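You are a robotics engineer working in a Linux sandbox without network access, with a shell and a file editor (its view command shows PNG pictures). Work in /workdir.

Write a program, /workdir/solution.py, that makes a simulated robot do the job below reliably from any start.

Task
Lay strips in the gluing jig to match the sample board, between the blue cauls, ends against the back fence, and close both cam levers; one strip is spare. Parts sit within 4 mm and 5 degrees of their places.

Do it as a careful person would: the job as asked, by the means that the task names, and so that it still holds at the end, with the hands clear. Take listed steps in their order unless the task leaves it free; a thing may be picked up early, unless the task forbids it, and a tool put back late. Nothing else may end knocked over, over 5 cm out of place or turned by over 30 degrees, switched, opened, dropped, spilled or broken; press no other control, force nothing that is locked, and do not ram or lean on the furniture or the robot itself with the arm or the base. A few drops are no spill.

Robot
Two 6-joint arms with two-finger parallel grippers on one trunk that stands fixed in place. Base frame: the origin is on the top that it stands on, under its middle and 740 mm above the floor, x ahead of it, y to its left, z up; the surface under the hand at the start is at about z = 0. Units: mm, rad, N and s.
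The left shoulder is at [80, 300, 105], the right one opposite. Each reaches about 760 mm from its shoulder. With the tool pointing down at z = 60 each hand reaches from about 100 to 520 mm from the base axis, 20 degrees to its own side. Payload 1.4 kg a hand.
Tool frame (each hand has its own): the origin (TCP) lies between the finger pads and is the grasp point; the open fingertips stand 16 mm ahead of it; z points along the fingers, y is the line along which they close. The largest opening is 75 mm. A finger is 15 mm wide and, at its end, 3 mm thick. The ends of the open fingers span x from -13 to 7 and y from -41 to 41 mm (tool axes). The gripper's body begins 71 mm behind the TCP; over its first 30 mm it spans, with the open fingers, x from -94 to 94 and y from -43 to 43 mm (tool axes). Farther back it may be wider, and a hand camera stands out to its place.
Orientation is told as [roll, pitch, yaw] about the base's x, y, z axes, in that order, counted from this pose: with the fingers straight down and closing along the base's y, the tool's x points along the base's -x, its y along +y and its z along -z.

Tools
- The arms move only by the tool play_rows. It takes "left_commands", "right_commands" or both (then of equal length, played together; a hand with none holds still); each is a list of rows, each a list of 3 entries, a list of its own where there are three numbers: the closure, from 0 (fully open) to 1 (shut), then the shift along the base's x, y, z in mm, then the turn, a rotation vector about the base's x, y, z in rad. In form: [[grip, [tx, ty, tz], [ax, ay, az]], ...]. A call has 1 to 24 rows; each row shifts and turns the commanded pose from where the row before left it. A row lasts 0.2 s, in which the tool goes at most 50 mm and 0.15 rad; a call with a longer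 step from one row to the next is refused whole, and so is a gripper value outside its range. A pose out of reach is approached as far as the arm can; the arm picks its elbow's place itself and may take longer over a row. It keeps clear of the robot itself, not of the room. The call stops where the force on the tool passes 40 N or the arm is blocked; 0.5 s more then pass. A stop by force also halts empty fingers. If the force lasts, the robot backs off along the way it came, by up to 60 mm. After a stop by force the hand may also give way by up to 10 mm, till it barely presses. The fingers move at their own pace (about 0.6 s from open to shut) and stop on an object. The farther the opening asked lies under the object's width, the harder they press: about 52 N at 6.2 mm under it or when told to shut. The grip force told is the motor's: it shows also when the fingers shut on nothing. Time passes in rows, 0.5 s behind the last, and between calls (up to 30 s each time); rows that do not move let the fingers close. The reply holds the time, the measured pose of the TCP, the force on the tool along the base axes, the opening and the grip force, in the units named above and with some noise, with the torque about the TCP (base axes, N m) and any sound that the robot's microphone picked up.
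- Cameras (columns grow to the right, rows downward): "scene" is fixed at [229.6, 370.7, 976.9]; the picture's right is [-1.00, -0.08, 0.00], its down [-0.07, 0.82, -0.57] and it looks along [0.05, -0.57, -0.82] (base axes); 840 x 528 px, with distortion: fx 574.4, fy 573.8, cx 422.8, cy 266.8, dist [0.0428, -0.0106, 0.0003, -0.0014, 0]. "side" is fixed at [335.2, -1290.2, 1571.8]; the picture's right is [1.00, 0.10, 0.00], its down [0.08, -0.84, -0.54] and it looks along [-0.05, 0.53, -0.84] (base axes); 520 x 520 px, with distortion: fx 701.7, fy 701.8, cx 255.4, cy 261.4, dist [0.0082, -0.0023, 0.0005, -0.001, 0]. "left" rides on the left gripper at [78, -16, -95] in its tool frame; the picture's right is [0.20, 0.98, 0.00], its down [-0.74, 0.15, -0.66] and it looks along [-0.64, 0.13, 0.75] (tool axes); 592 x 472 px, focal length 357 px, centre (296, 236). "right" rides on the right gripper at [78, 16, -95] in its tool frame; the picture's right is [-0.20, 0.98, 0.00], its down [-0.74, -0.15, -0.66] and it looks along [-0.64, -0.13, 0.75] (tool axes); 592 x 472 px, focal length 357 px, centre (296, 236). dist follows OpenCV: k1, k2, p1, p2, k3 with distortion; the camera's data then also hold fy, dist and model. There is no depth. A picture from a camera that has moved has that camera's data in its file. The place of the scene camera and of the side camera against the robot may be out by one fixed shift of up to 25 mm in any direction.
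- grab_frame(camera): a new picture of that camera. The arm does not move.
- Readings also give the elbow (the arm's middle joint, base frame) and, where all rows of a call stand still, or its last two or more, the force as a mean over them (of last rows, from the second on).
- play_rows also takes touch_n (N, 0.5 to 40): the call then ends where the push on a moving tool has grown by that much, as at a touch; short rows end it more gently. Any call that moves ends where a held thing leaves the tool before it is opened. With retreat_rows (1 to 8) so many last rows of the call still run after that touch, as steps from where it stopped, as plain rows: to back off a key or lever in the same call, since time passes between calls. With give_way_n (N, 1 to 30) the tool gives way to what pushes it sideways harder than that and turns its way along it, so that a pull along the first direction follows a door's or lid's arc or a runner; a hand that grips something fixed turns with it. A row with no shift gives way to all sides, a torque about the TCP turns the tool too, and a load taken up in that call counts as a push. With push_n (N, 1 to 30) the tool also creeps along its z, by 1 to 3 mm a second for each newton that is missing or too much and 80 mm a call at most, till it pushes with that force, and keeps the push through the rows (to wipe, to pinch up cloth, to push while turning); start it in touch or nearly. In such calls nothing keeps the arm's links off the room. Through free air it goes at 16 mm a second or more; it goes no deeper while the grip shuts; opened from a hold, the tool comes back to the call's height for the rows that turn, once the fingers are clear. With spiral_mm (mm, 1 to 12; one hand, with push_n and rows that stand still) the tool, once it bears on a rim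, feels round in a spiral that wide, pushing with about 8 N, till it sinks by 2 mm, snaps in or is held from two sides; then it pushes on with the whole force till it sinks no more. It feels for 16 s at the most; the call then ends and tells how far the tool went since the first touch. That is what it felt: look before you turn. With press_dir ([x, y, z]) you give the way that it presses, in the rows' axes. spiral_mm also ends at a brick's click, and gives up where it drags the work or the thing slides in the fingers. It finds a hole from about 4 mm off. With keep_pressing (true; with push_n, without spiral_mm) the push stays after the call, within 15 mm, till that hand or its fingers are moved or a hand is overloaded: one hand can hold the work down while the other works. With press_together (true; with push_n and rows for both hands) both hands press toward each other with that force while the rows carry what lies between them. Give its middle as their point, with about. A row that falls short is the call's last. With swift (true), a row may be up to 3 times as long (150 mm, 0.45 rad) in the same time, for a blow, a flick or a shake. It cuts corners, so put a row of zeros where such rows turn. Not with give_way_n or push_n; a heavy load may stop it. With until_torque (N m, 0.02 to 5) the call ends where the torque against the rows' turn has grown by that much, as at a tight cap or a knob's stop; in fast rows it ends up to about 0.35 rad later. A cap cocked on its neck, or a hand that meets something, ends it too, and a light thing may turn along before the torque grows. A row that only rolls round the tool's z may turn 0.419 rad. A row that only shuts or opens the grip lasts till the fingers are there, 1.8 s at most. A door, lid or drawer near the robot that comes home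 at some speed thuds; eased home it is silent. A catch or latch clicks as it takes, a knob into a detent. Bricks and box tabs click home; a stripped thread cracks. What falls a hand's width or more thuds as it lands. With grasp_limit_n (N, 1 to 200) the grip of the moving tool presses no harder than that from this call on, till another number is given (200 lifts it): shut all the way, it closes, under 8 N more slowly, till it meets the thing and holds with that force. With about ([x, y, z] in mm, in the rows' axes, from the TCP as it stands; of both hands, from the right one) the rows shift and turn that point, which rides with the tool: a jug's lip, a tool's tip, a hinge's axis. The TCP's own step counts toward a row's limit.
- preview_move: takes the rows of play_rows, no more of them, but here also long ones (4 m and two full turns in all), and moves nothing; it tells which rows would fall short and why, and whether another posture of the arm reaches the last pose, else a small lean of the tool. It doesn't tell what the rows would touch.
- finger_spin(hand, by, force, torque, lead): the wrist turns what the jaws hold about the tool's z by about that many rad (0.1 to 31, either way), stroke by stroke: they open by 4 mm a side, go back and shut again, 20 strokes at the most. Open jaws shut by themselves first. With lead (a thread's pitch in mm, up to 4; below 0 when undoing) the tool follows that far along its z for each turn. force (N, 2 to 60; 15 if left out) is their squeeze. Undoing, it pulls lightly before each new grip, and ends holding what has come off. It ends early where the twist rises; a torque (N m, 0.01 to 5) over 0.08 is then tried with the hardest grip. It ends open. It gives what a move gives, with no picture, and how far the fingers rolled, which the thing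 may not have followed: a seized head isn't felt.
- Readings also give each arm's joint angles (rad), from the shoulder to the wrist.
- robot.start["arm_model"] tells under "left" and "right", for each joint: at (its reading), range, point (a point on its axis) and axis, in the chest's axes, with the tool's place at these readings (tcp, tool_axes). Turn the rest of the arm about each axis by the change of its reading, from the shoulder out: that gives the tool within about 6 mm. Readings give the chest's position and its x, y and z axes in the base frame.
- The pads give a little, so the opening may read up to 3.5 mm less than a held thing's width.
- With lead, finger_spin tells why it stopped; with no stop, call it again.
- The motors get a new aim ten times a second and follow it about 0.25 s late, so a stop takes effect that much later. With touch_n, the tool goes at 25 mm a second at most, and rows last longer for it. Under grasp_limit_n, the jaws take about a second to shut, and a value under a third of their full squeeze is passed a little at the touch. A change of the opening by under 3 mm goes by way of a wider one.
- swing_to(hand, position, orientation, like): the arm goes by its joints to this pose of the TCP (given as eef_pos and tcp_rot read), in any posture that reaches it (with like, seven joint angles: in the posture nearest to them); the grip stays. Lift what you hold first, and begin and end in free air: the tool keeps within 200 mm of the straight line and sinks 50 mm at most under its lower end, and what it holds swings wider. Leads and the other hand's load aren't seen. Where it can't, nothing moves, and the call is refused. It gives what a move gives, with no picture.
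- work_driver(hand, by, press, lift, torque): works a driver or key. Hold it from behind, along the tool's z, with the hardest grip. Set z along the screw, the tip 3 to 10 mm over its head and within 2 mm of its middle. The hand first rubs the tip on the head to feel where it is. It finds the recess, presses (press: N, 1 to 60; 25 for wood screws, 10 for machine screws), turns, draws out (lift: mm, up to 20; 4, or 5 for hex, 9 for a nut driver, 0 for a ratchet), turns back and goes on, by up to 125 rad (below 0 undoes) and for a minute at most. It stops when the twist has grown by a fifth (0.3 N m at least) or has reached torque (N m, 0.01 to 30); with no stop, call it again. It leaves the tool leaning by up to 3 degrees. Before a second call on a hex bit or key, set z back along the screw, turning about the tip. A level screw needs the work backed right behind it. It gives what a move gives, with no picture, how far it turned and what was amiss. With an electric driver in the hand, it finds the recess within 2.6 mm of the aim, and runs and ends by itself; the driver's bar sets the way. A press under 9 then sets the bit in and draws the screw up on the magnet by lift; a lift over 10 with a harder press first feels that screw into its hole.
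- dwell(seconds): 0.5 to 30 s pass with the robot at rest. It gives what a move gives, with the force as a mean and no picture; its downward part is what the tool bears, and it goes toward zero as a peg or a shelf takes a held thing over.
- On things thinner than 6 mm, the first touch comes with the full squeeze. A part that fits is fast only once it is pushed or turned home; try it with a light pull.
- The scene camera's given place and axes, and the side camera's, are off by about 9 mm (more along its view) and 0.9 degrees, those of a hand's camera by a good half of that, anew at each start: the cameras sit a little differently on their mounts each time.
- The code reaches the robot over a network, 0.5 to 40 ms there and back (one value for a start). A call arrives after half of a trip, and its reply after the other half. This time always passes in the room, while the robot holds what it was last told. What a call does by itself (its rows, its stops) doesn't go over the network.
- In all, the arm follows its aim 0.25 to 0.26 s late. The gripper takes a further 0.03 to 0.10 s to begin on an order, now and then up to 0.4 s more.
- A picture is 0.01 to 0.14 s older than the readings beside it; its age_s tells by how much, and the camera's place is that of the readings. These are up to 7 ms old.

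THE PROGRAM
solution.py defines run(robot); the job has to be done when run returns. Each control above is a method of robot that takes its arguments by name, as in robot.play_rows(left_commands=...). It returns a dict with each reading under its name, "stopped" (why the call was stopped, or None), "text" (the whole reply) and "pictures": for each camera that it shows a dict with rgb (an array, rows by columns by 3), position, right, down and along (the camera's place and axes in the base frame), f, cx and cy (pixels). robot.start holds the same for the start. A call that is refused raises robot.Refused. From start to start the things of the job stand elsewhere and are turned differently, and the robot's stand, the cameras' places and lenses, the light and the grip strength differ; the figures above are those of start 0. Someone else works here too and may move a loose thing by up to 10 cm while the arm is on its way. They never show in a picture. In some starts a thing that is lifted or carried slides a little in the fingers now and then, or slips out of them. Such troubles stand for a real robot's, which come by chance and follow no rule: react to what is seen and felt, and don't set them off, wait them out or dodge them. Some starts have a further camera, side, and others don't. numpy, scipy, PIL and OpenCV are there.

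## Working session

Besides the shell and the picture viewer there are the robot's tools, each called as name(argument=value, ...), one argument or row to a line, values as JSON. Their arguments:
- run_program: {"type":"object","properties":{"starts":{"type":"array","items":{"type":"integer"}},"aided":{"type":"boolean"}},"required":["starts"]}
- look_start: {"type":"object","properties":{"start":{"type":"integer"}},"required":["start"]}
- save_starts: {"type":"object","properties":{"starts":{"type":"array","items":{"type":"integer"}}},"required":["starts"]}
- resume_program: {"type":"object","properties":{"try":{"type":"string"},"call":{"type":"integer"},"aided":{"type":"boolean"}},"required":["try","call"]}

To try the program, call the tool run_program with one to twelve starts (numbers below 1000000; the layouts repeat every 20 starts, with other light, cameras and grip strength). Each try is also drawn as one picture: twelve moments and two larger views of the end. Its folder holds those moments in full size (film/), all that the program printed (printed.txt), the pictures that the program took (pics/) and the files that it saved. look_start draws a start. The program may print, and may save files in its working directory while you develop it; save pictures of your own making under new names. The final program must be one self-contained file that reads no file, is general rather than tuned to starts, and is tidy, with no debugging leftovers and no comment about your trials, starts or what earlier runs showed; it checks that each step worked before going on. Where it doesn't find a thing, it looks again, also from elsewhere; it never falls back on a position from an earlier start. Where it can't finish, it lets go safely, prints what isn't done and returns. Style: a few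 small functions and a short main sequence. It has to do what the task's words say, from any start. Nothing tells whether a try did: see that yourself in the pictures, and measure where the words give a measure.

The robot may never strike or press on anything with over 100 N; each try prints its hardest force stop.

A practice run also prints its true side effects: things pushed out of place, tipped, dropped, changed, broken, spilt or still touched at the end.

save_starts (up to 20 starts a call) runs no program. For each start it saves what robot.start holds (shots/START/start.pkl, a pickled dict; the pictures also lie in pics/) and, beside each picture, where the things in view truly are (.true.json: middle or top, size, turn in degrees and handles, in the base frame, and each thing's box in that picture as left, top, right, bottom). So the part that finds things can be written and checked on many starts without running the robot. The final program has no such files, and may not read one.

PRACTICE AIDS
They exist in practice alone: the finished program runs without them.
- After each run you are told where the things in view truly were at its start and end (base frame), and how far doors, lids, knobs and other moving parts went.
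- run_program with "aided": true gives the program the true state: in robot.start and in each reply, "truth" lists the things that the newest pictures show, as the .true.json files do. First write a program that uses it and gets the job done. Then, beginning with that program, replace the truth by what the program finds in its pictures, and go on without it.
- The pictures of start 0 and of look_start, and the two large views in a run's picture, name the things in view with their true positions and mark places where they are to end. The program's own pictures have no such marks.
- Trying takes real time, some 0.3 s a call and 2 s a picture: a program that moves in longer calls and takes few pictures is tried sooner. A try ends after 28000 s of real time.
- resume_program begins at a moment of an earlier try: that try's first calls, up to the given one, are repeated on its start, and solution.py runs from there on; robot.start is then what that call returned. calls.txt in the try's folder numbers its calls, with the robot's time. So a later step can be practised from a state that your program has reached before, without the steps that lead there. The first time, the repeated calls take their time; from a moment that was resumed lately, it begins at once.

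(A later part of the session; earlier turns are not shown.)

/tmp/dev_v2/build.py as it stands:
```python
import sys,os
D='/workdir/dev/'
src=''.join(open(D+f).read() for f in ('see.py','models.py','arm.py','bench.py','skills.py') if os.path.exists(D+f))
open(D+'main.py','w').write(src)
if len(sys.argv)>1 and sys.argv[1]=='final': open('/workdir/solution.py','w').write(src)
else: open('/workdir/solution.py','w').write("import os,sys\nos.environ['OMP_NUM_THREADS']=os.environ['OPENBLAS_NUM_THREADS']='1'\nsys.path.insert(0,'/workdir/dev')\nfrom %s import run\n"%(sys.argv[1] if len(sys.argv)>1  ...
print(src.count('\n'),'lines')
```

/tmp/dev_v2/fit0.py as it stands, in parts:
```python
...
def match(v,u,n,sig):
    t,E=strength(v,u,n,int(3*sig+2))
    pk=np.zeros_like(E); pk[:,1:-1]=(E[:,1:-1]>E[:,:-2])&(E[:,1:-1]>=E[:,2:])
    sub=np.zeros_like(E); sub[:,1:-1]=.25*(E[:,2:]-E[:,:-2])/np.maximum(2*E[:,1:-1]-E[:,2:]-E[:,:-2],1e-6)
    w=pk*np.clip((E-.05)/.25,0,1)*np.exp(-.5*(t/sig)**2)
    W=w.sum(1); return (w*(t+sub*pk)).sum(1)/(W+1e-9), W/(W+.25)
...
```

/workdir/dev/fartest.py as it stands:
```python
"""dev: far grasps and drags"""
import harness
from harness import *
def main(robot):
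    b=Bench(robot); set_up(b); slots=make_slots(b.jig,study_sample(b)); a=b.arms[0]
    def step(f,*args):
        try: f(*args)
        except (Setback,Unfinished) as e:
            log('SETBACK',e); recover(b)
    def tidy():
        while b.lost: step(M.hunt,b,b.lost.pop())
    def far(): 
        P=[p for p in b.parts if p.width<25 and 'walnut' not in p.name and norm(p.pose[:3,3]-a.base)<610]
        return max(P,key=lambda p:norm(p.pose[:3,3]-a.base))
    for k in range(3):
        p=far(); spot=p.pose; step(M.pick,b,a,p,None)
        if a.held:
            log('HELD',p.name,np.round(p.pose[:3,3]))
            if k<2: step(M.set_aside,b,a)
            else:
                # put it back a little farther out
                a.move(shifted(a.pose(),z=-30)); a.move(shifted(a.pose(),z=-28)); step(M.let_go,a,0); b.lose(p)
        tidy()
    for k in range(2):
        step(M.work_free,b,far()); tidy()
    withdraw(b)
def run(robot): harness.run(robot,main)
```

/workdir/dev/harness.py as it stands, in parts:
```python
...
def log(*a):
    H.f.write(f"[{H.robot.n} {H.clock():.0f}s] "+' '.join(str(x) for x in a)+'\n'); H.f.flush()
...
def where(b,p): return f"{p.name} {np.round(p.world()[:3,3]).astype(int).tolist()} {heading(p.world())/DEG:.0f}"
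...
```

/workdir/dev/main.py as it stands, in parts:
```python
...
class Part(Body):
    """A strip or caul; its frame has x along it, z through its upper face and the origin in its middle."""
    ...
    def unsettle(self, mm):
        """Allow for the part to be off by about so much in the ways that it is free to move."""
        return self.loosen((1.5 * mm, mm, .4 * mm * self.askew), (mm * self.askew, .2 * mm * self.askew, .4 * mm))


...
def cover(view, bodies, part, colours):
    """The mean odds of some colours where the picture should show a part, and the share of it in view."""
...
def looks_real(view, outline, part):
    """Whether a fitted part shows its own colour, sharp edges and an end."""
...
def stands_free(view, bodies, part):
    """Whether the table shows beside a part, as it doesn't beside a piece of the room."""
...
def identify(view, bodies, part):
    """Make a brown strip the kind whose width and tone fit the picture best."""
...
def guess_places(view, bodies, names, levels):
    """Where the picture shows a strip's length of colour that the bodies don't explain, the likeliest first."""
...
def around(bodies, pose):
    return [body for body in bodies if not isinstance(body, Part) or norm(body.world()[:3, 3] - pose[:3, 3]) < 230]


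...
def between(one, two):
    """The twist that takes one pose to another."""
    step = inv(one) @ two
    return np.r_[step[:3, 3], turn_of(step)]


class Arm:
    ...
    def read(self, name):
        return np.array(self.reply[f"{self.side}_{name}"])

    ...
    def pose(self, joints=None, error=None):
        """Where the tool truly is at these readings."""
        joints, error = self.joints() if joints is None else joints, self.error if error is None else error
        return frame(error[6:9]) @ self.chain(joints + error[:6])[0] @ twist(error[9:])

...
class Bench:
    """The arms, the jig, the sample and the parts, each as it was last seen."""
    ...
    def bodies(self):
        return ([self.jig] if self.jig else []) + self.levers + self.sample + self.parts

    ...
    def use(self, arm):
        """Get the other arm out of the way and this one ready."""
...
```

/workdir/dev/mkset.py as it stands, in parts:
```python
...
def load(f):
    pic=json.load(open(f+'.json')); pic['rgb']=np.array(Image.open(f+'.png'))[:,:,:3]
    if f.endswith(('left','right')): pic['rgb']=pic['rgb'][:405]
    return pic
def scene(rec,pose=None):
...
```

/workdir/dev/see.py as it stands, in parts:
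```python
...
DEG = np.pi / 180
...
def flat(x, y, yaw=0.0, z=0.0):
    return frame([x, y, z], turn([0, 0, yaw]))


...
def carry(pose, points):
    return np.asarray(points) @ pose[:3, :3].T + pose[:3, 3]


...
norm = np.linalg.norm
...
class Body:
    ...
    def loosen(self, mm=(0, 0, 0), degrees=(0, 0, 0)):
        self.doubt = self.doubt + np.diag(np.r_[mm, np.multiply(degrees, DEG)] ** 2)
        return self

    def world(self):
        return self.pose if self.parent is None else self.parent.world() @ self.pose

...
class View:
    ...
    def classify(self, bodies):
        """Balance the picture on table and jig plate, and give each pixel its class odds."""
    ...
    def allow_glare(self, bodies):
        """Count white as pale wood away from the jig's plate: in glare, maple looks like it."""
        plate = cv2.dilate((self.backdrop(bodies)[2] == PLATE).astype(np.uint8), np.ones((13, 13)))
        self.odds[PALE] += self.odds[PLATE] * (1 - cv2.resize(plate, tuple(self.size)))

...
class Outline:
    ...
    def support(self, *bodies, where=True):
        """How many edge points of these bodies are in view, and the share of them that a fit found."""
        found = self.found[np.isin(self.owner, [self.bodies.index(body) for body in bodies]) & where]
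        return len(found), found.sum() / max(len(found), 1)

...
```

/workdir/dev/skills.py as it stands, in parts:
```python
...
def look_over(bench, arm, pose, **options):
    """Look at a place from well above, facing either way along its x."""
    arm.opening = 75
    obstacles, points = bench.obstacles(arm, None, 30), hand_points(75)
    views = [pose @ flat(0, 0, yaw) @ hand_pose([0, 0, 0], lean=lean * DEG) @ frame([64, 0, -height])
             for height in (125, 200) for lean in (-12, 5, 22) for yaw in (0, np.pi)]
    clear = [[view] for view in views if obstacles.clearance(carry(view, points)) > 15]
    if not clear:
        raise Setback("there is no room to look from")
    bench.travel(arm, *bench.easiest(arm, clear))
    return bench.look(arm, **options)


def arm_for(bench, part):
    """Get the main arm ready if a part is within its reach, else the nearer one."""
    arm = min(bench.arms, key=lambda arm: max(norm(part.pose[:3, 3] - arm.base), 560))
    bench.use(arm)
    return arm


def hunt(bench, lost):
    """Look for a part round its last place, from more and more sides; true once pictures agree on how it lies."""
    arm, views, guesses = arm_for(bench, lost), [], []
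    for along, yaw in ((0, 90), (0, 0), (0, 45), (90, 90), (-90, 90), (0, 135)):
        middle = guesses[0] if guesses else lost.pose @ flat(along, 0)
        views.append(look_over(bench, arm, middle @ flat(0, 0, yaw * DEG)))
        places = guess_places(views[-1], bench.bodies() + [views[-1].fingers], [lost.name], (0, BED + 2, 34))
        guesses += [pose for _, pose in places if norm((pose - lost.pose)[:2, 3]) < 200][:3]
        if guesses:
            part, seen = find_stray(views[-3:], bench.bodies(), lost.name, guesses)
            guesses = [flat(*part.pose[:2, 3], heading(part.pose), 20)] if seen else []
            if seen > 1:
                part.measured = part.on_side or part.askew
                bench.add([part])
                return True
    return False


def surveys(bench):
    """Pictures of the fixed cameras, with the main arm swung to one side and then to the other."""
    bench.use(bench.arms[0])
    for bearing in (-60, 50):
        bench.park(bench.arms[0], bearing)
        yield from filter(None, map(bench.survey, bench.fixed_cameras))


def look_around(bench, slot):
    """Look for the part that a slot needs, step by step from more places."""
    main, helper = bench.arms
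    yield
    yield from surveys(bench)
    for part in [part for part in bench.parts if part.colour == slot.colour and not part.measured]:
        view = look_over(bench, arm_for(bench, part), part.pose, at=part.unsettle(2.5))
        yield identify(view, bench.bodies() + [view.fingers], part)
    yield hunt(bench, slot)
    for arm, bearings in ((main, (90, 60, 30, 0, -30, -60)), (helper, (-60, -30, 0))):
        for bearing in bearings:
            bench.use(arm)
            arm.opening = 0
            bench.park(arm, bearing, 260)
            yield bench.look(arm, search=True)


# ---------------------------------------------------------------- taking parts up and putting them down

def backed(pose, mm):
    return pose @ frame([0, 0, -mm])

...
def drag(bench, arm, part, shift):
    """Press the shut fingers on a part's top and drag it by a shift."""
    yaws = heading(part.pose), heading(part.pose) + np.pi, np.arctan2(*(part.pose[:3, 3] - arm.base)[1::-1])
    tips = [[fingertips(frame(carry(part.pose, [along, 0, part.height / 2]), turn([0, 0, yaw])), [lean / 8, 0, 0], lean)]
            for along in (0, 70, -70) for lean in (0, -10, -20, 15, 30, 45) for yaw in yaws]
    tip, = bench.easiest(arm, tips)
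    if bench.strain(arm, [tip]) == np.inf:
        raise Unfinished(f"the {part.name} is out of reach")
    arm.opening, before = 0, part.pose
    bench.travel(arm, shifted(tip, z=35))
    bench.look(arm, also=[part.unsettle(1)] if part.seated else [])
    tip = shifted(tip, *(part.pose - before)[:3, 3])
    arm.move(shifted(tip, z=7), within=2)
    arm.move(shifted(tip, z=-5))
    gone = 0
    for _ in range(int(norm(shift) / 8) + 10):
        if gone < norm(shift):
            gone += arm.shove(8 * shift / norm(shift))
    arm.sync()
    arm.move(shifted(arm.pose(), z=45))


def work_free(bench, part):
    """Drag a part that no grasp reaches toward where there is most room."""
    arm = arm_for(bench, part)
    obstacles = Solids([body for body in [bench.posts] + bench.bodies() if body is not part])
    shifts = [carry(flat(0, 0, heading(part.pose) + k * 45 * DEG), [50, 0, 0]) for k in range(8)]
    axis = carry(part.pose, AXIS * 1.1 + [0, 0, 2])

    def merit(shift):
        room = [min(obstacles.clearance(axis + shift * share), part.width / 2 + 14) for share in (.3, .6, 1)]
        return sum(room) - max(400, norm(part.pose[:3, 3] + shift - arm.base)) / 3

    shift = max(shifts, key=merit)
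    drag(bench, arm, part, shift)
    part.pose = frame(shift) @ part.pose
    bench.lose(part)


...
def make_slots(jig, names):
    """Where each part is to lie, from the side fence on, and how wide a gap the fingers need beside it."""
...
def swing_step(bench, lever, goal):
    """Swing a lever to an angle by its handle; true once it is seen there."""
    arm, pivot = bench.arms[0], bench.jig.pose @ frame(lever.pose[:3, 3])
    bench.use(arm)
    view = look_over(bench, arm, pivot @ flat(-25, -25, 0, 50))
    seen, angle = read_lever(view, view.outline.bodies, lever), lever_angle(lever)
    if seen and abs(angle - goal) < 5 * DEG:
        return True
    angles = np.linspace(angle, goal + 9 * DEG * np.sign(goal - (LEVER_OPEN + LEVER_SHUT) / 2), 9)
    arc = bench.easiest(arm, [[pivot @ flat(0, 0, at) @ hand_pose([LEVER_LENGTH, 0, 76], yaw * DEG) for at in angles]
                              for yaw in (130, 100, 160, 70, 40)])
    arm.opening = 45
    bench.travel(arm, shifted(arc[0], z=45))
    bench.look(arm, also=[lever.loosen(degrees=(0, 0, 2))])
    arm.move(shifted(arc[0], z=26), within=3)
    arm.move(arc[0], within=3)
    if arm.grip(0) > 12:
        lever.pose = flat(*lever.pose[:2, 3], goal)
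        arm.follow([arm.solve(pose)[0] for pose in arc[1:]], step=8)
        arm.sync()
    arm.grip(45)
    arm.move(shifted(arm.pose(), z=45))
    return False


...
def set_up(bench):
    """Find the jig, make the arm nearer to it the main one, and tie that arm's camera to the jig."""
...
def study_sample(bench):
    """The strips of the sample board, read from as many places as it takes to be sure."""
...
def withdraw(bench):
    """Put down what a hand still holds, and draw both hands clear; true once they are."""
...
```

```bash
cd /workdir/dev && cat > t19.py <<'EOF'
from mkset import *
import re
np.set_printoptions(precision=2,suppress=True,linewidth=170)
want={}
for l in open(sys.argv[1]):
    m=re.match(r'(\d+) \| (\S+) \|',l)
    if m and 'miss' in l: want[(m[1],m[2])]=[np.array(x.split(),float) for x in re.findall(r'miss [a-z ]+\[(.*?)\]',l)]
R=pickle.load(open('set_shots.pkl','rb')); crops=[]
for rec,n,sh in R:
    key=(rec[0].split('/')[3],rec[0][-5:])
    if key not in want: continue
    v,B,P=scene(rec); v.classify(B); v.allow_glare(B)
    for w in want[key]:
        p=min(P,key=lambda p:norm(p.pose[:2,3]-w)); G=guess_places(v,B,[p.name],[0]); k=[i for i,(nm,g) in enumerate(G) if np.all(abs(between(p.pose,g)[:2])<[70,12])]
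        A=B+[q for q in P if q is not p]; res=''
        if k:
            for ctx in (B,A):
                q=Part(p.name,G[k[0]][1]).loosen((12,4,0),(0,0,2)); near=around(ctx,q.pose); o=fit(v,near+[q],[q]); local=carry(inv(q.world()),o.points)
                ends=[o.support(q,where=way*local[:,0]>99) for way in(-1,1)]
                res+=f" off{between(p.pose,q.pose)[:2].round().astype(int)} sup {o.support(q)[1]:.2f} fill {cover(v,o.bodies,q,[q.colour])[0]:.2f} ends {[(c,round(float(s),2)) for c,s in ends]} {'R' if looks_real(v,o,q) else '-'}{'F' if stands_free(v,ctx+[q],q) else '-'} |"
        print(*key,p.name[:6],k[:1],len(G),res,flush=True)
EOF
(python3 t19.py /tmp/a0.txt > /tmp/b0.txt 2>&1 &); python3 t19.py /tmp/a1.txt > /tmp/b1.txt 2>&1; sleep 20; cat /tmp/b0.txt; head -30 /tmp/b1.txt
```

```text
0 scene maple [] 4 
1 scene maple [] 6 
103 scene cherry [3] 7  off[-1  0] sup 0.69 fill 0.97 ends [(8, 0.87), (4, 0.86)] RF | off[-1  0] sup 0.69 fill 0.97 ends [(8, 0.87), (4, 0.86)] RF |
106 scene padauk [1] 2  off[-12   0] sup 0.70 fill 0.98 ends [(0, 0.0), (0, 0.0)] -F | off[-12   0] sup 0.70 fill 0.98 ends [(0, 0.0), (0, 0.0)] -F |
108 scene maple [4] 6  off[-16  -9] sup 0.30 fill 0.77 ends [(0, 0.0), (2, 0.15)] -- | off[-17  -9] sup 0.29 fill 0.77 ends [(0, 0.0), (2, 0.1)] -- |
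110 scene maple [3] 6  off[22 -7] sup 0.35 fill 0.85 ends [(0, 0.0), (2, 0.04)] -F | off[19 -9] sup 0.38 fill 0.84 ends [(2, 0.13), (0, 0.0)] -F |
112 scene padauk [1] 2  off[-1  1] sup 0.85 fill 0.99 ends [(3, 0.9), (5, 0.86)] R- | off[-1  1] sup 0.85 fill 0.99 ends [(3, 0.9), (5, 0.86)] R- |
115 scene maple [6] 7  off[ 0 -2] sup 0.42 fill 0.88 ends [(6, 0.0), (2, 0.81)] -- | off[ 0 -2] sup 0.42 fill 0.88 ends [(6, 0.0), (2, 0.81)] -F |
115 scene maple [4] 7  off[-3 16] sup 0.31 fill 0.74 ends [(4, 0.17), (3, 0.34)] -F | off[-3 16] sup 0.31 fill 0.74 ends [(4, 0.17), (3, 0.34)] -F |
116 scene maple [] 3 
117 scene narrow [0] 6  off[-2 -5] sup 0.46 fill 0.71 ends [(5, 0.49), (2, 0.78)] -F | off[-2 -5] sup 0.46 fill 0.71 ends [(5, 0.49), (2, 0.78)] -F |
118 scene maple [] 2 
118 scene maple [] 2 
119 scene padauk [0] 2  off[-1  0] sup 0.53 fill 0.93 ends [(5, 0.04), (5, 0.67)] -F | off[-1  0] sup 0.53 fill 0.93 ends [(5, 0.04), (5, 0.67)] -F |
119 scene caul [1] 4  off[-48   0] sup 0.62 fill 0.80 ends [(0, 0.0), (4, 0.0)] -F | off[-48   0] sup 0.62 fill 0.80 ends [(0, 0.0), (4, 0.0)] -F |
120 scene caul [0] 5  off[0 0] sup 0.86 fill 0.99 ends [(6, 0.87), (12, 0.82)] R- | off[0 0] sup 0.86 fill 0.99 ends [(6, 0.87), (12, 0.82)] R- |
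120 scene maple [] 6 
120 scene caul [1] 5  off[1 1] sup 0.81 fill 0.99 ends [(4, 0.86), (8, 0.75)] R- | off[1 1] sup 0.81 fill 0.99 ends [(4, 0.86), (8, 0.75)] R- |
123 scene caul [0] 4  off[10  0] sup 0.75 fill 0.99 ends [(4, 0.03), (0, 0.0)] -F | off[10  0] sup 0.75 fill 0.99 ends [(4, 0.03), (0, 0.0)] -F |
124 scene caul [1] 5  off[-1 -1] sup 0.83 fill 0.99 ends [(6, 0.84), (4, 0.76)] R- | off[-1 -1] sup 0.83 fill 0.99 ends [(6, 0.84), (4, 0.76)] R- |
127 scene caul [0] 3  off[-10   1] sup 0.70 fill 0.97 ends [(6, 0.14), (8, 0.25)] -F | off[-10   1] sup 0.70 fill 0.97 ends [(6, 0.14), (8, 0.25)] -F |
127 scene maple [2] 4  off[ 34 -15] sup 0.17 fill 0.79 ends [(4, 0.17), (0, 0.0)] -F | off[ 34 -15] sup 0.17 fill 0.79 ends [(4, 0.17), (0, 0.0)] -F |
127 scene padauk [0] 2  off[-1  1] sup 0.64 fill 0.97 ends [(2, 0.87), (6, 0.72)] R- | off[-1  1] sup 0.64 fill 0.97 ends [(2, 0.87), (6, 0.72)] R- |
127 scene maple [] 4 
128 scene maple [0] 3  off[28  4] sup 0.36 fill 0.83 ends [(3, 0.33), (5, 0.4)] -F | off[28  4] sup 0.36 fill 0.83 ends [(3, 0.33), (5, 0.4)] -F |
128 scene maple [] 3 
128 scene maple [] 3 
128 scene wide w [0] 7  off[-27   0] sup 0.62 fill 0.85 ends [(6, 0.18), (0, 0.0)] -F | off[-27   0] sup 0.62 fill 0.85 ends [(6, 0.18), (0, 0.0)] -F |
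128 scene caul [0] 3  off[-23  -1] sup 0.47 fill 0.94 ends [(1, 0.01), (8, 0.42)] -F | off[-23  -1] sup 0.47 fill 0.94 ends [(1, 0.01), (8, 0.42)] -F |
129 scene wide w [1] 5  off[-48   0] sup 0.70 fill 0.82 ends [(0, 0.0), (0, 0.0)] -F | off[-48   0] sup 0.70 fill 0.82 ends [(0, 0.0), (0, 0.0)] -F |
13 scene maple [] 7 
13 scene padauk [0] 2  off[0 1] sup 0.82 fill 0.98 ends [(3, 0.78), (5, 0.74)] R- | off[0 1] sup 0.85 fill 0.98 ends [(3, 0.84), (5, 0.74)] R- |
13 scene narrow [0] 7  off[-2  0] sup 0.84 fill 0.87 ends [(2, 0.84), (0, 0.0)] R- | off[-2  0] sup 0.86 fill 0.87 ends [(2, 0.84), (0, 0.0)] R- |
130 scene maple [2] 4  off[4 1] sup 0.61 fill 0.73 ends [(4, 0.28), (3, 0.54)] RF | off[4 1] sup 0.62 fill 0.72 ends [(4, 0.25), (3, 0.56)] RF |
130 scene maple [3] 4  off[-65  -1] sup 0.30 fill 0.76 ends [(2, 0.27), (4, 0.61)] -- | off[-65  -1] sup 0.30 fill 0.76 ends [(2, 0.27), (4, 0.61)] -- |
131 scene maple [] 6 
134 scene maple [] 3 
134 scene maple [] 3 
136 scene maple [] 6 
136 scene narrow [0] 7  off[17  0] sup 0.77 fill 0.90 ends [(0, 0.0), (3, 0.0)] -F | off[17  0] sup 0.77 fill 0.90 ends [(0, 0.0), (3, 0.0)] -F |
137 scene maple [2] 3  off[0 0] sup 0.87 fill 0.93 ends [(2, 0.84), (4, 0.88)] R- | off[0 0] sup 0.87 fill 0.93 ends [(2, 0.84), (4, 0.88)] R- |
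137 scene maple [] 3 
138 scene maple [] 3 
16 scene maple [1] 7  off[27  1] sup 0.75 fill 0.82 ends [(0, 0.0), (4, 0.09)] -F | off[27  1] sup 0.75 fill 0.82 ends [(0, 0.0), (4, 0.09)] -F |
16 scene cherry [1] 7  off[0 0] sup 0.58 fill 0.85 ends [(9, 0.87), (5, 0.2)] RF | off[0 0] sup 0.58 fill 0.85 ends [(9, 0.87), (5, 0.2)] RF |
17 scene maple [] 6 
18 scene caul [0] 6  off[-2  0] sup 0.55 fill 0.75 ends [(9, 0.79), (0, 0.0)] -F | off[-2  0] sup 0.55 fill 0.75 ends [(9, 0.79), (0, 0.0)] -F |
4 scene maple [] 4 
6 scene cherry [1] 6  off[-1  2] sup 0.52 fill 0.91 ends [(8, 0.22), (5, 0.39)] -- | off[-1  2] sup 0.52 fill 0.91 ends [(8, 0.22), (5, 0.39)] -- |
7 scene padauk [1] 2  off[-1  0] sup 0.82 fill 0.98 ends [(2, 0.84), (5, 0.84)] R- | off[-1  0] sup 0.82 fill 0.98 ends [(2, 0.84), (5, 0.84)] R- |
7 scene caul [1] 2  off[-19   1] sup 0.73 fill 0.98 ends [(0, 0.0), (4, 0.7)] R- | off[-19   1] sup 0.73 fill 0.98 ends [(0, 0.0), (4, 0.7)] R- |
7 scene narrow [0] 7  off[-19   0] sup 0.76 fill 0.89 ends [(0, 0.0), (1, 0.89)] -F | off[-19   0] sup 0.76 fill 0.89 ends [(0, 0.0), (1, 0.89)] -F |
8 scene wide w [3] 7  off[68  1] sup 0.47 fill 0.65 ends [(7, 0.23), (3, 0.0)] -F | off[68  1] sup 0.47 fill 0.65 ends [(7, 0.23), (3, 0.0)] -F |
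10 _side padauk [1] 2  off[3 0] sup 0.65 fill 0.80 ends [(0, 0.0), (0, 0.0)] -F | off[3 0] sup 0.65 fill 0.80 ends [(0, 0.0), (0, 0.0)] -F |
102 _side maple [3] 7  off[4 9] sup 0.41 fill 0.79 ends [(3, 0.38), (4, 0.58)] -F | off[8 8] sup 0.37 fill 0.81 ends [(3, 0.37), (4, 0.45)] -F |
103 _side maple [2] 4  off[0 0] sup 0.83 fill 0.72 ends [(0, 0.0), (1, 0.81)] -F | off[0 0] sup 0.83 fill 0.72 ends [(0, 0.0), (1, 0.81)] -F |
104 _side caul [1] 5  off[37 -4] sup 0.37 fill 0.85 ends [(4, 0.32), (8, 0.27)] -F | off[37 -4] sup 0.37 fill 0.85 ends [(4, 0.32), (8, 0.27)] -F |
105 _side maple [] 7 
107 _side maple [] 7 
109 _side caul [0] 4  off[-15   0] sup 0.44 fill 0.77 ends [(4, 0.35), (8, 0.06)] -F | off[-15   0] sup 0.44 fill 0.77 ends [(4, 0.35), (8, 0.06)] -F |
109 _side maple [3] 6  off[25  8] sup 0.19 fill 0.85 ends [(3, 0.28), (3, 0.49)] -F | off[25  8] sup 0.19 fill 0.87 ends [(2, 0.03), (3, 0.55)] -F |
11 _side maple [] 7 
110 _side maple [] 4 
110 _side cherry [2] 6  off[3 3] sup 0.62 fill 0.81 ends [(0, 0.0), (4, 0.84)] R- | off[3 3] sup 0.62 fill 0.81 ends [(0, 0.0), (4, 0.84)] R- |
111 _side caul [0] 7  off[3 0] sup 0.79 fill 0.99 ends [(3, 0.52), (3, 0.88)] R- | off[3 0] sup 0.82 fill 0.99 ends [(3, 0.57), (3, 0.88)] R- |
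111 _side maple [5] 7  off[ 6 -4] sup 0.53 fill 0.77 ends [(0, 0.0), (2, 0.72)] -- | off[ 6 -1] sup 0.79 fill 0.74 ends [(0, 0.0), (2, 0.85)] R- |
112 _side padauk [1] 3  off[-1  1] sup 0.77 fill 0.75 ends [(3, 0.54), (6, 0.71)] R- | off[-1  2] sup 0.80 fill 0.74 ends [(2, 0.75), (6, 0.71)] RF |
112 _side maple [] 6 
112 _side maple [] 6 
113 _side wide w [0] 7  off[-28   0] sup 0.75 fill 0.90 ends [(4, 0.16), (0, 0.0)] -F | off[-28   0] sup 0.75 fill 0.90 ends [(4, 0.16), (0, 0.0)] -F |
113 _side maple [] 7 
114 _side maple [3] 6  off[20 -4] sup 0.29 fill 0.77 ends [(6, 0.23), (0, 0.0)] -- | off[21 -4] sup 0.30 fill 0.77 ends [(7, 0.24), (0, 0.0)] -- |
114 _side padauk [0] 3  off[13  0] sup 0.72 fill 0.95 ends [(0, 0.0), (2, 0.16)] -F | off[23  0] sup 0.77 fill 0.92 ends [(6, 0.47), (0, 0.0)] RF |
114 _side maple [] 6 
116 _side padauk [0] 2  off[0 0] sup 0.84 fill 0.99 ends [(6, 0.85), (4, 0.86)] R- | off[0 0] sup 0.86 fill 0.99 ends [(6, 0.87), (4, 0.85)] RF |
116 _side maple [] 2 
117 _side caul [1] 3  off[-33   0] sup 0.52 fill 0.86 ends [(0, 0.0), (6, 0.35)] -F | off[-33   0] sup 0.52 fill 0.86 ends [(0, 0.0), (6, 0.35)] -F |
118 _side padauk [1] 2  off[53  0] sup 0.64 fill 0.76 ends [(5, 0.25), (2, 0.18)] -F | off[53  0] sup 0.64 fill 0.76 ends [(5, 0.25), (2, 0.18)] -F |
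12 _side maple [5] 6  off[ 2 -1] sup 0.73 fill 0.72 ends [(1, 0.79), (2, 0.79)] R- | off[3 0] sup 0.86 fill 0.72 ends [(1, 0.8), (1, 0.89)] -F |
122 _side maple [] 5 
123 _side cherry [2] 6  off[1 0] sup 0.66 fill 0.96 ends [(6, 0.89), (3, 0.79)] RF | off[1 0] sup 0.66 fill 0.96 ends [(6, 0.89), (3, 0.79)] RF |
124 _side maple [] 6 
128 _side maple [3] 5  off[ 3 -1] sup 0.37 fill 0.84 ends [(3, 0.0), (0, 0.0)] -- | off[ 3 -1] sup 0.37 fill 0.84 ends [(3, 0.0), (0, 0.0)] -- |
```

```bash
cd /workdir/dev && python3 - <<'EOF'
s=open('skills.py').read()
a=s.index('def look_around('); b=s.index('# ---------------------------------------------------------------- taking parts up')
s=s[:a]+'''def look_around(bench, slot):
    """Look for the part that a slot needs, step by step from more places."""
    yield
    views = []
    for view in surveys(bench):
        yield views.append(view)
    for part in [part for part in bench.parts if part.colour == slot.colour and not part.measured]:
        view = look_over(bench, arm_for(bench, part.pose), part.pose, at=part.unsettle(2.5))
        yield identify(view, bench.bodies() + [view.fingers], part)
    for view in views:
        for _, pose in guess_places(view, bench.bodies(), [slot.name], [0])[:3]:
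            yield look_over(bench, arm_for(bench, pose), pose @ flat(0, 0, 90 * DEG), search=True)
    yield hunt(bench, slot)
    for arm, out, bearing in product(bench.arms, (220, 450), range(-70, 81, 30)):
        pose = flat(*arm.base[:2], bearing * DEG) @ flat(out, 0)
        if arm is arm_for(bench, pose, ready=False):
            bench.use(arm)
            yield look_over(bench, arm, pose @ flat(0, 0, 90 * DEG * (out < 300)), search=True)


'''+s[b:]
a=s.index('def arm_for('); b=s.index('def hunt(')
s=s[:a]+'''def arm_for(bench, pose):
    """The main arm if a place is within its reach, else the nearer one."""
    return min(bench.arms, key=lambda arm: max(norm(pose[:3, 3] - arm.base), 560))


'''+s[b:]
s=s.replace('arm_for(bench, pose, ready=False):\n            bench.use(arm)\n','arm_for(bench, pose):\n')
s=s.replace('''    arm.opening = 75
    obstacles, points''','''    bench.use(arm)
    arm.opening = 75
    obstacles, points''')
s=s.replace('arm_for(bench, lost), [], []','arm_for(bench, lost.pose), [], []')
s=s.replace('''    arm = arm_for(bench, part)
''','''    arm = arm_for(bench, part.pose)
''')
s=s.replace('''    arm.opening, before = 0, part.pose
''','''    bench.use(arm)
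    arm.opening, before = 0, part.pose
''')
s=s.replace('''    bench.use(arm)
    view = look_over(bench, arm, pivot''','''    view = look_over(bench, arm, pivot''')
open('skills.py','w').write(s)
EOF
grep -n "arm_for\|bench.use" skills.py; cat > sweep.py <<'EOF'
"""dev: the whole search for a kind, with the fixed cameras' finds thrown away"""
import harness
from harness import *
def main(robot):
    b=Bench(robot); set_up(b); slots=make_slots(b.jig,study_sample(b)); n=0
    g=look_around(b,slots[2])
    while True:
        try:
            next(g); n+=1
            if n<6: b.parts=[p for p in b.parts if p.name!='maple']
            if n==18: log('FORGET'); b.parts=[]
        except StopIteration: break
    log('END',[where(b,p) for p in b.parts]); withdraw(b)
import fartest
def run(robot): harness.run(robot,main if os.getcwd().endswith(('t3','t8')) else fartest.main)
EOF
python3 build.py sweep
```

```text
11:    bench.use(arm)
23:def arm_for(bench, pose):
30:    arm, views, guesses = arm_for(bench, lost.pose), [], []
48:    bench.use(bench.arms[0])
61:        view = look_over(bench, arm_for(bench, part.pose), part.pose, at=part.unsettle(2.5))
65:            yield look_over(bench, arm_for(bench, pose), pose @ flat(0, 0, 90 * DEG), search=True)
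69:        if arm is arm_for(bench, pose):
168:    bench.use(arm)
207:    bench.use(arm)
227:        bench.use(taker)
228:    bench.use(giver)
244:    bench.use(taker)
261:    bench.use(arm)
278:    arm = arm_for(bench, part.pose)
360:    bench.use(arm)
413:            bench.use(arm)
1684 lines
```

run_program(
  starts=[3,8,16,19,0,17],
  aided=true,
)

```text
start 3: the program ran to its end; ended at 279 s after 103 calls; force stops 0; side effects: none; picture: runs/023_start3/film.png
truly, at the start (base frame, mm): blue caul middle [288.0, 126.0, 20.0], turned -178.0 degrees; wide walnut strip middle [278.0, -514.0, 11.0], turned -5.0 degrees; narrow maple strip middle [342.0, 122.0, 11.0], turned 4.0 degrees; narrow padauk strip middle [375.0, -572.0, 11.0], turned 2.0 degrees; narrow maple strip middle [601.0, 123.0, 11.0], turned 7.0 degrees; wide cherry strip middle [215.0, 130.0, 11.0], turned -15.0 degrees; narrow maple strip middle [126.0, -461.0, 11.0], turned -8.0 degrees; narrow padauk strip middle [467.0, 107.0, 11.0], turned 8.0 degrees; narrow maple strip middle [634.0, -418.0, 11.0], turned 11.0 degrees; wide walnut strip middle [396.0, 170.0, 11.0], turned -3.0 degrees; blue caul middle [433.0, -503.0, 20.0], turned -1.0 degrees; narrow walnut strip middle [335.0, -525.0, 11.0], turned 1.0 degrees; near cam lever middle [279.0, -330.0, 31.0], turned to 0.0 degrees (shut 0.0, open 100.0); far cam lever middle [389.0, -330.0, 31.0], turned to 0.0 degrees (shut 0.0, open 100.0)
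truly, at the end (base frame, mm): blue caul middle [288.0, 126.0, 20.0], turned -178.0 degrees; wide walnut strip middle [278.0, -514.0, 11.0], turned -5.0 degrees; narrow maple strip middle [342.0, 122.0, 11.0], turned 4.0 degrees; narrow padauk strip middle [375.0, -572.0, 11.0], turned 2.0 degrees; narrow maple strip middle [601.0, 123.0, 11.0], turned 7.0 degrees; wide cherry strip middle [215.0, 130.0, 11.0], turned -15.0 degrees; narrow maple strip middle [126.0, -461.0, 11.0], turned -8.0 degrees; narrow padauk strip middle [467.0, 107.0, 11.0], turned 8.0 degrees; narrow maple strip middle [634.0, -418.0, 11.0], turned 11.0 degrees; wide walnut strip middle [396.0, 170.0, 11.0], turned -3.0 degrees; blue caul middle [433.0, -503.0, 20.0], turned -1.0 degrees; near cam lever middle [279.0, -330.0, 31.0], turned to 0.0 degrees (shut 0.0, open 100.0); narrow walnut strip middle [335.0, -525.0, 11.0], turned 1.0 degrees; far cam lever middle [389.0, -330.0, 31.0], turned to 0.0 degrees (shut 0.0, open 100.0)
truly, parts that move: near cam lever turns from 0 (shut) to 100 (open) degrees: 0 at the start, 0 to 0 on the way, 0 at the end; far cam lever turns from 0 (shut) to 100 (open) degrees: 0 at the start, 0 to 0 on the way, 0 at the end

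101 calls 279s real 482s
VERDICT FAIL -52,176,z-12,a-88 56,245,z-12,a87 2,220,z-12,a-86 127,221,z-12,a-82 2,252,z-12,a-86 -125,285,z-12,a75 2,302,z-12,a-86 127,303,z-12,a-82 -214,-249,z-12,a82 -62,-279,z-12,a85 93,-243,z-12,a89 [0, 0]

start 8: the program ran to its end; ended at 361 s after 121 calls; force stops 0; side effects: none; picture: runs/023_start8/film.png
truly, at the start (base frame, mm): blue caul middle [186.0, 75.0, 20.0], turned -7.0 degrees; wide walnut strip middle [175.0, -652.0, 11.0], turned -3.0 degrees; narrow maple strip middle [248.0, 19.0, 11.0], turned -1.0 degrees; narrow padauk strip middle [304.0, -586.0, 11.0], turned 2.0 degrees; narrow maple strip middle [467.0, 11.0, 11.0], turned -3.0 degrees; wide cherry strip middle [110.0, 43.0, 11.0], turned 5.0 degrees; narrow maple strip middle [40.0, -544.0, 11.0], turned -10.0 degrees; narrow padauk strip middle [348.0, 30.0, 11.0], turned 2.0 degrees; narrow maple strip middle [444.0, -592.0, 11.0], turned 12.0 degrees; wide walnut strip middle [295.0, 14.0, 11.0], turned -4.0 degrees; blue caul middle [350.0, -616.0, 20.0], turned 1.0 degrees; striped sample board middle [553.0, -255.0, 125.0], turned -90.0 degrees; far cam lever middle [289.0, -430.0, 31.0], turned to 0.0 degrees (shut 0.0, open 100.0); near cam lever middle [179.0, -430.0, 31.0], turned to 0.0 degrees (shut 0.0, open 100.0); narrow walnut strip middle [235.0, -625.0, 11.0], turned 1.0 degrees
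truly, at the end (base frame, mm): blue caul middle [186.0, 75.0, 20.0], turned -7.0 degrees; wide walnut strip middle [175.0, -652.0, 11.0], turned -3.0 degrees; narrow maple strip middle [248.0, 19.0, 11.0], turned -1.0 degrees; narrow padauk strip middle [304.0, -586.0, 11.0], turned 2.0 degrees; narrow maple strip middle [467.0, 11.0, 11.0], turned -3.0 degrees; wide cherry strip middle [110.0, 43.0, 11.0], turned 5.0 degrees; narrow maple strip middle [40.0, -544.0, 11.0], turned -10.0 degrees; narrow padauk strip middle [348.0, 30.0, 11.0], turned 2.0 degrees; narrow maple strip middle [444.0, -592.0, 11.0], turned 12.0 degrees; wide walnut strip middle [295.0, 14.0, 11.0], turned -4.0 degrees; blue caul middle [350.0, -616.0, 20.0], turned 1.0 degrees; near cam lever middle [179.0, -430.0, 31.0], turned to 0.0 degrees (shut 0.0, open 100.0); far cam lever middle [289.0, -430.0, 31.0], turned to 0.0 degrees (shut 0.0, open 100.0); narrow walnut strip middle [235.0, -625.0, 11.0], turned 1.0 degrees; striped sample board middle [553.0, -255.0, 125.0], turned -90.0 degrees
truly, parts that move: far cam lever turns from 0 (shut) to 100 (open) degrees: 0 at the start, 0 to 0 on the way, 0 at the end; near cam lever turns from 0 (shut) to 100 (open) degrees: 0 at the start, 0 to 0 on the way, 0 at the end
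^^^^^^^^^^^^^^^^^^^^^^^^^^^^^^^^^^^^^^^^^^^^^^^^^^^
  File "/workdir/dev/main.py", line 888, in follow
    self.play(aims + aims[-1:] * (3 if path[-1, 2] < 45 * DEG else 1))
    ~~~~~~~~~^^^^^^^^^^^^^^^^^^^^^^^^^^^^^^^^^^^^^^^^^^^^^^^^^^^^^^^^^
  File "/workdir/dev/main.py", line 867, in play
    raise Setback(f"the {self.side} arm: {trouble}")
main.Setback: the left arm: stopped in row 5 (left hand): the arm was blocked (forearm on something outside); the commanded pose is now the measured one


119 calls 361s real 630s
VERDICT FAIL -54,225,z-12,a83 55,189,z-12,a86 8,217,z-12,a89 108,244,z-12,a-88 8,249,z-12,a89 -130,298,z-12,a-85 8,299,z-12,a89 64,-290,z-12,a-88 -200,-232,z-12,a80 -65,-317,z-12,a87 110,-256,z-12,a-89 [0, 0]

start 16: the program ran to its end; ended at 318 s after 127 calls; force stops 0; side effects: none; picture: runs/023_start16/film.png
truly, at the start (base frame, mm): blue caul middle [215.0, 602.0, 20.0], turned 2.0 degrees; wide walnut strip middle [272.0, -114.0, 11.0], turned -4.0 degrees; narrow maple strip middle [321.0, 585.0, 11.0], turned -9.0 degrees; narrow padauk strip middle [385.0, -81.0, 11.0], turned -1.0 degrees; narrow maple strip middle [625.0, 508.0, 11.0], turned 26.0 degrees; wide cherry strip middle [150.0, 528.0, 11.0], turned 6.0 degrees; narrow maple strip middle [186.0, -66.0, 11.0], turned -8.0 degrees; narrow padauk strip middle [435.0, 566.0, 11.0], turned 4.0 degrees; narrow maple strip middle [424.0, -111.0, 11.0], turned 3.0 degrees; wide walnut strip middle [381.0, 590.0, 11.0], turned 3.0 degrees; blue caul middle [554.0, -104.0, 20.0], turned 169.0 degrees; narrow walnut strip middle [335.0, -75.0, 11.0], turned 1.0 degrees; far cam lever middle [389.0, 120.0, 31.0], turned to 0.0 degrees (shut 0.0, open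 100.0); near cam lever middle [279.0, 120.0, 31.0], turned to 0.0 degrees (shut 0.0, open 100.0)
truly, at the end (base frame, mm): blue caul middle [215.0, 602.0, 20.0], turned 2.0 degrees; wide walnut strip middle [274.0, -114.0, 11.0], turned -4.0 degrees; narrow maple strip middle [321.0, 585.0, 11.0], turned -9.0 degrees; narrow padauk strip middle [381.0, -76.0, 11.0], turned -1.0 degrees; narrow maple strip middle [240.0, -65.0, 11.0], turned 179.0 degrees; wide cherry strip middle [150.0, 528.0, 11.0], turned 6.0 degrees; narrow maple strip middle [186.0, -66.0, 11.0], turned -8.0 degrees; narrow padauk strip middle [435.0, 566.0, 11.0], turned 4.0 degrees; narrow maple strip middle [203.0, 154.0, 11.0], turned 0.0 degrees; wide walnut strip middle [381.0, 590.0, 11.0], turned 3.0 degrees; blue caul middle [554.0, -104.0, 20.0], turned 169.0 degrees; near cam lever middle [279.0, 120.0, 31.0], turned to 0.0 degrees (shut 0.0, open 100.0); far cam lever middle [389.0, 120.0, 31.0], turned to 0.0 degrees (shut 0.0, open 100.0); narrow walnut strip middle [335.0, -75.0, 11.0], turned 1.0 degrees; striped sample board middle [653.0, 295.0, 125.0], turned -90.0 degrees
truly, parts that move: far cam lever turns from 0 (shut) to 100 (open) degrees: 0 at the start, 0 to 0 on the way, 0 at the end; near cam lever turns from 0 (shut) to 100 (open) degrees: 0 at the start, 0 to 0 on the way, 0 at the end

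125 calls 318s real 612s
VERDICT FAIL -125,202,z-12,a-88 41,215,z-12,a-87 -19,233,z-12,a81 95,230,z-12,a-86 -137,-166,z-12,a-90 -190,233,z-12,a-84 -137,-116,z-12,a-90 95,312,z-12,a-86 -137,-84,z-12,a-90 -66,-329,z-12,a86 214,-294,z-12,a79 [0, 0]

start 19: the program ran to its end; ended at 324 s after 134 calls; force stops 0; side effects: none; picture: runs/023_start19/film.png
truly, at the start (base frame, mm): blue caul middle [295.0, 607.0, 20.0], turned -2.0 degrees; wide walnut strip middle [280.0, -75.0, 11.0], turned -2.0 degrees; narrow maple strip middle [339.0, 579.0, 11.0], turned 4.0 degrees; narrow padauk strip middle [379.0, -107.0, 11.0], turned 1.0 degrees; narrow maple strip middle [622.0, 541.0, 11.0], turned 7.0 degrees; wide cherry strip middle [162.0, 564.0, 11.0], turned -25.0 degrees; narrow maple strip middle [176.0, -44.0, 11.0], turned -4.0 degrees; narrow padauk strip middle [456.0, 671.0, 11.0], turned 1.0 degrees; narrow maple strip middle [601.0, 20.0, 11.0], turned 31.0 degrees; wide walnut strip middle [397.0, 600.0, 11.0], turned -7.0 degrees; blue caul middle [457.0, -149.0, 20.0], turned 179.0 degrees; narrow walnut strip middle [335.0, -75.0, 11.0], turned 1.0 degrees; far cam lever middle [389.0, 120.0, 31.0], turned to 0.0 degrees (shut 0.0, open 100.0); near cam lever middle [279.0, 120.0, 31.0], turned to 0.0 degrees (shut 0.0, open 100.0)
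truly, at the end (base frame, mm): blue caul middle [295.0, 607.0, 20.0], turned -2.0 degrees; wide walnut strip middle [280.0, -75.0, 11.0], turned -2.0 degrees; narrow maple strip middle [339.0, 579.0, 11.0], turned 4.0 degrees; narrow padauk strip middle [379.0, -107.0, 11.0], turned 1.0 degrees; narrow maple strip middle [566.0, 525.0, 11.0], turned 11.0 degrees; wide cherry strip middle [162.0, 564.0, 11.0], turned -25.0 degrees; narrow maple strip middle [176.0, -44.0, 11.0], turned -4.0 degrees; narrow padauk strip middle [454.0, 663.0, 11.0], turned 1.0 degrees; narrow maple strip middle [225.0, -62.0, 11.0], turned 1.0 degrees; wide walnut strip middle [397.0, 600.0, 11.0], turned -7.0 degrees; blue caul middle [204.0, 177.0, 20.0], turned -180.0 degrees; near cam lever middle [279.0, 120.0, 31.0], turned to 0.0 degrees (shut 0.0, open 100.0); far cam lever middle [389.0, 120.0, 31.0], turned to 0.0 degrees (shut 0.0, open 100.0); narrow walnut strip middle [335.0, -75.0, 11.0], turned 1.0 degrees; striped sample board middle [653.0, 295.0, 125.0], turned -90.0 degrees
truly, parts that move: far cam lever turns from 0 (shut) to 100 (open) degrees: 0 at the start, 0 to 0 on the way, 0 at the end; near cam lever turns from 0 (shut) to 100 (open) degrees: 0 at the start, 0 to 0 on the way, 0 at the end

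132 calls 324s real 591s
VERDICT FAIL -45,207,z-12,a88 57,225,z-12,a83 -1,227,z-12,a-86 114,327,z-12,a-89 -1,259,z-12,a-86 -178,269,z-12,a65 -1,309,z-12,a-86 39,-361,z-12,a-89 -115,-300,z-12,a-89 -60,-290,z-12,a88 -136,-13,z-12,a-90 [0, 0]

start 0: the program ran to its end; ended at 322 s after 143 calls; force stops 0; side effects: none; picture: runs/023_start0/film.png
truly, at the start (base frame, mm): blue caul middle [277.0, 19.0, 20.0], turned -5.0 degrees; wide walnut strip middle [279.0, -656.0, 11.0], turned 2.0 degrees; narrow maple strip middle [341.0, 13.0, 11.0], turned 2.0 degrees; narrow padauk strip middle [381.0, -635.0, 11.0], turned 179.0 degrees; narrow maple strip middle [584.0, -38.0, 11.0], turned -8.0 degrees; wide cherry strip middle [150.0, -34.0, 11.0], turned -16.0 degrees; narrow maple strip middle [117.0, -522.0, 11.0], turned 35.0 degrees; narrow padauk strip middle [450.0, 7.0, 11.0], turned 7.0 degrees; narrow maple strip middle [603.0, -562.0, 11.0], turned -3.0 degrees; wide walnut strip middle [392.0, 36.0, 11.0], turned 4.0 degrees; blue caul middle [427.0, -627.0, 20.0], turned 1.0 degrees; narrow walnut strip middle [335.0, -625.0, 11.0], turned 1.0 degrees; near cam lever middle [279.0, -430.0, 31.0], turned to 0.0 degrees (shut 0.0, open 100.0); far cam lever middle [389.0, -430.0, 31.0], turned to 0.0 degrees (shut 0.0, open 100.0)
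truly, at the end (base frame, mm): blue caul middle [277.0, 19.0, 20.0], turned -5.0 degrees; wide walnut strip middle [279.0, -656.0, 11.0], turned 2.0 degrees; narrow maple strip middle [341.0, 13.0, 11.0], turned 2.0 degrees; narrow padauk strip middle [381.0, -635.0, 11.0], turned 179.0 degrees; narrow maple strip middle [202.0, 163.0, 11.0], turned -91.0 degrees; wide cherry strip middle [150.0, -34.0, 11.0], turned -16.0 degrees; narrow maple strip middle [117.0, -522.0, 11.0], turned 35.0 degrees; narrow padauk strip middle [445.0, 0.0, 11.0], turned 7.0 degrees; narrow maple strip middle [201.0, -38.0, 11.0], turned -15.0 degrees; wide walnut strip middle [392.0, 36.0, 11.0], turned 4.0 degrees; blue caul middle [429.0, -611.0, 20.0], turned 1.0 degrees; near cam lever middle [279.0, -430.0, 31.0], turned to 0.0 degrees (shut 0.0, open 100.0); far cam lever middle [389.0, -430.0, 31.0], turned to 0.0 degrees (shut 0.0, open 100.0); narrow walnut strip middle [335.0, -625.0, 11.0], turned 1.0 degrees
truly, parts that move: near cam lever turns from 0 (shut) to 100 (open) degrees: 0 at the start, 0 to 0 on the way, 0 at the end; far cam lever turns from 0 (shut) to 100 (open) degrees: 0 at the start, 0 to 0 on the way, 0 at the end

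141 calls 322s real 614s
VERDICT FAIL -63,169,z-12,a85 52,211,z-12,a-86 1,211,z-12,a-88 105,214,z-12,a-83 -139,192,z-12,a75 -190,221,z-12,a74 -139,242,z-12,a75 105,296,z-12,a-83 -223,-210,z-12,a-55 -61,-321,z-12,a-88 89,-251,z-12,a-89 [0, 0]

start 17: the program ran to its end; ended at 331 s after 143 calls; force stops 0; side effects: none; picture: runs/023_start17/film.png
truly, at the start (base frame, mm): blue caul middle [281.0, 618.0, 20.0], turned -10.0 degrees; wide walnut strip middle [272.0, -115.0, 11.0], turned 2.0 degrees; narrow maple strip middle [344.0, 595.0, 11.0], turned 0.0 degrees; narrow padauk strip middle [393.0, -94.0, 11.0], turned -1.0 degrees; narrow maple strip middle [596.0, 518.0, 11.0], turned -23.0 degrees; wide cherry strip middle [154.0, 556.0, 11.0], turned 134.0 degrees; narrow maple strip middle [151.0, 98.0, 11.0], turned -140.0 degrees; narrow padauk strip middle [461.0, 595.0, 11.0], turned -2.0 degrees; narrow maple strip middle [561.0, -49.0, 11.0], turned -18.0 degrees; wide walnut strip middle [401.0, 582.0, 11.0], turned 1.0 degrees; blue caul middle [450.0, -54.0, 20.0], turned -3.0 degrees; narrow walnut strip middle [335.0, -75.0, 11.0], turned 1.0 degrees; far cam lever middle [389.0, 120.0, 31.0], turned to 0.0 degrees (shut 0.0, open 100.0); near cam lever middle [279.0, 120.0, 31.0], turned to 0.0 degrees (shut 0.0, open 100.0)
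truly, at the end (base frame, mm): blue caul middle [281.0, 618.0, 20.0], turned -10.0 degrees; wide walnut strip middle [272.0, -115.0, 11.0], turned 2.0 degrees; narrow maple strip middle [344.0, 595.0, 11.0], turned 0.0 degrees; narrow padauk strip middle [388.0, -89.0, 11.0], turned -2.0 degrees; narrow maple strip middle [204.0, -140.0, 11.0], turned 179.0 degrees; wide cherry strip middle [154.0, 556.0, 11.0], turned 134.0 degrees; narrow maple strip middle [151.0, 98.0, 11.0], turned -140.0 degrees; narrow padauk strip middle [461.0, 595.0, 11.0], turned -2.0 degrees; narrow maple strip middle [561.0, -49.0, 11.0], turned -18.0 degrees; wide walnut strip middle [401.0, 582.0, 11.0], turned 1.0 degrees; blue caul middle [486.0, 15.0, 20.0], turned -15.0 degrees; near cam lever middle [279.0, 120.0, 31.0], turned to 0.0 degrees (shut 0.0, open 100.0); far cam lever middle [389.0, 120.0, 31.0], turned to 0.0 degrees (shut 0.0, open 100.0); narrow walnut strip middle [335.0, -75.0, 11.0], turned 1.0 degrees; striped sample board middle [653.0, 295.0, 125.0], turned -90.0 degrees
truly, parts that move: far cam lever turns from 0 (shut) to 100 (open) degrees: 0 at the start, 0 to 0 on the way, 0 at the end; near cam lever turns from 0 (shut) to 100 (open) degrees: 0 at the start, 0 to 0 on the way, 0 at the end

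141 calls 331s real 615s
VERDICT FAIL -59,218,z-12,a80 61,207,z-12,a-89 4,243,z-12,a-90 121,259,z-12,a88 4,275,z-12,a-90 -186,261,z-12,a44 -189,-172,z-12,a-50 48,-343,z-12,a88 -189,-140,z-12,a-50 -68,-330,z-12,a-88 146,-175,z-12,a75 [0, 0]
```

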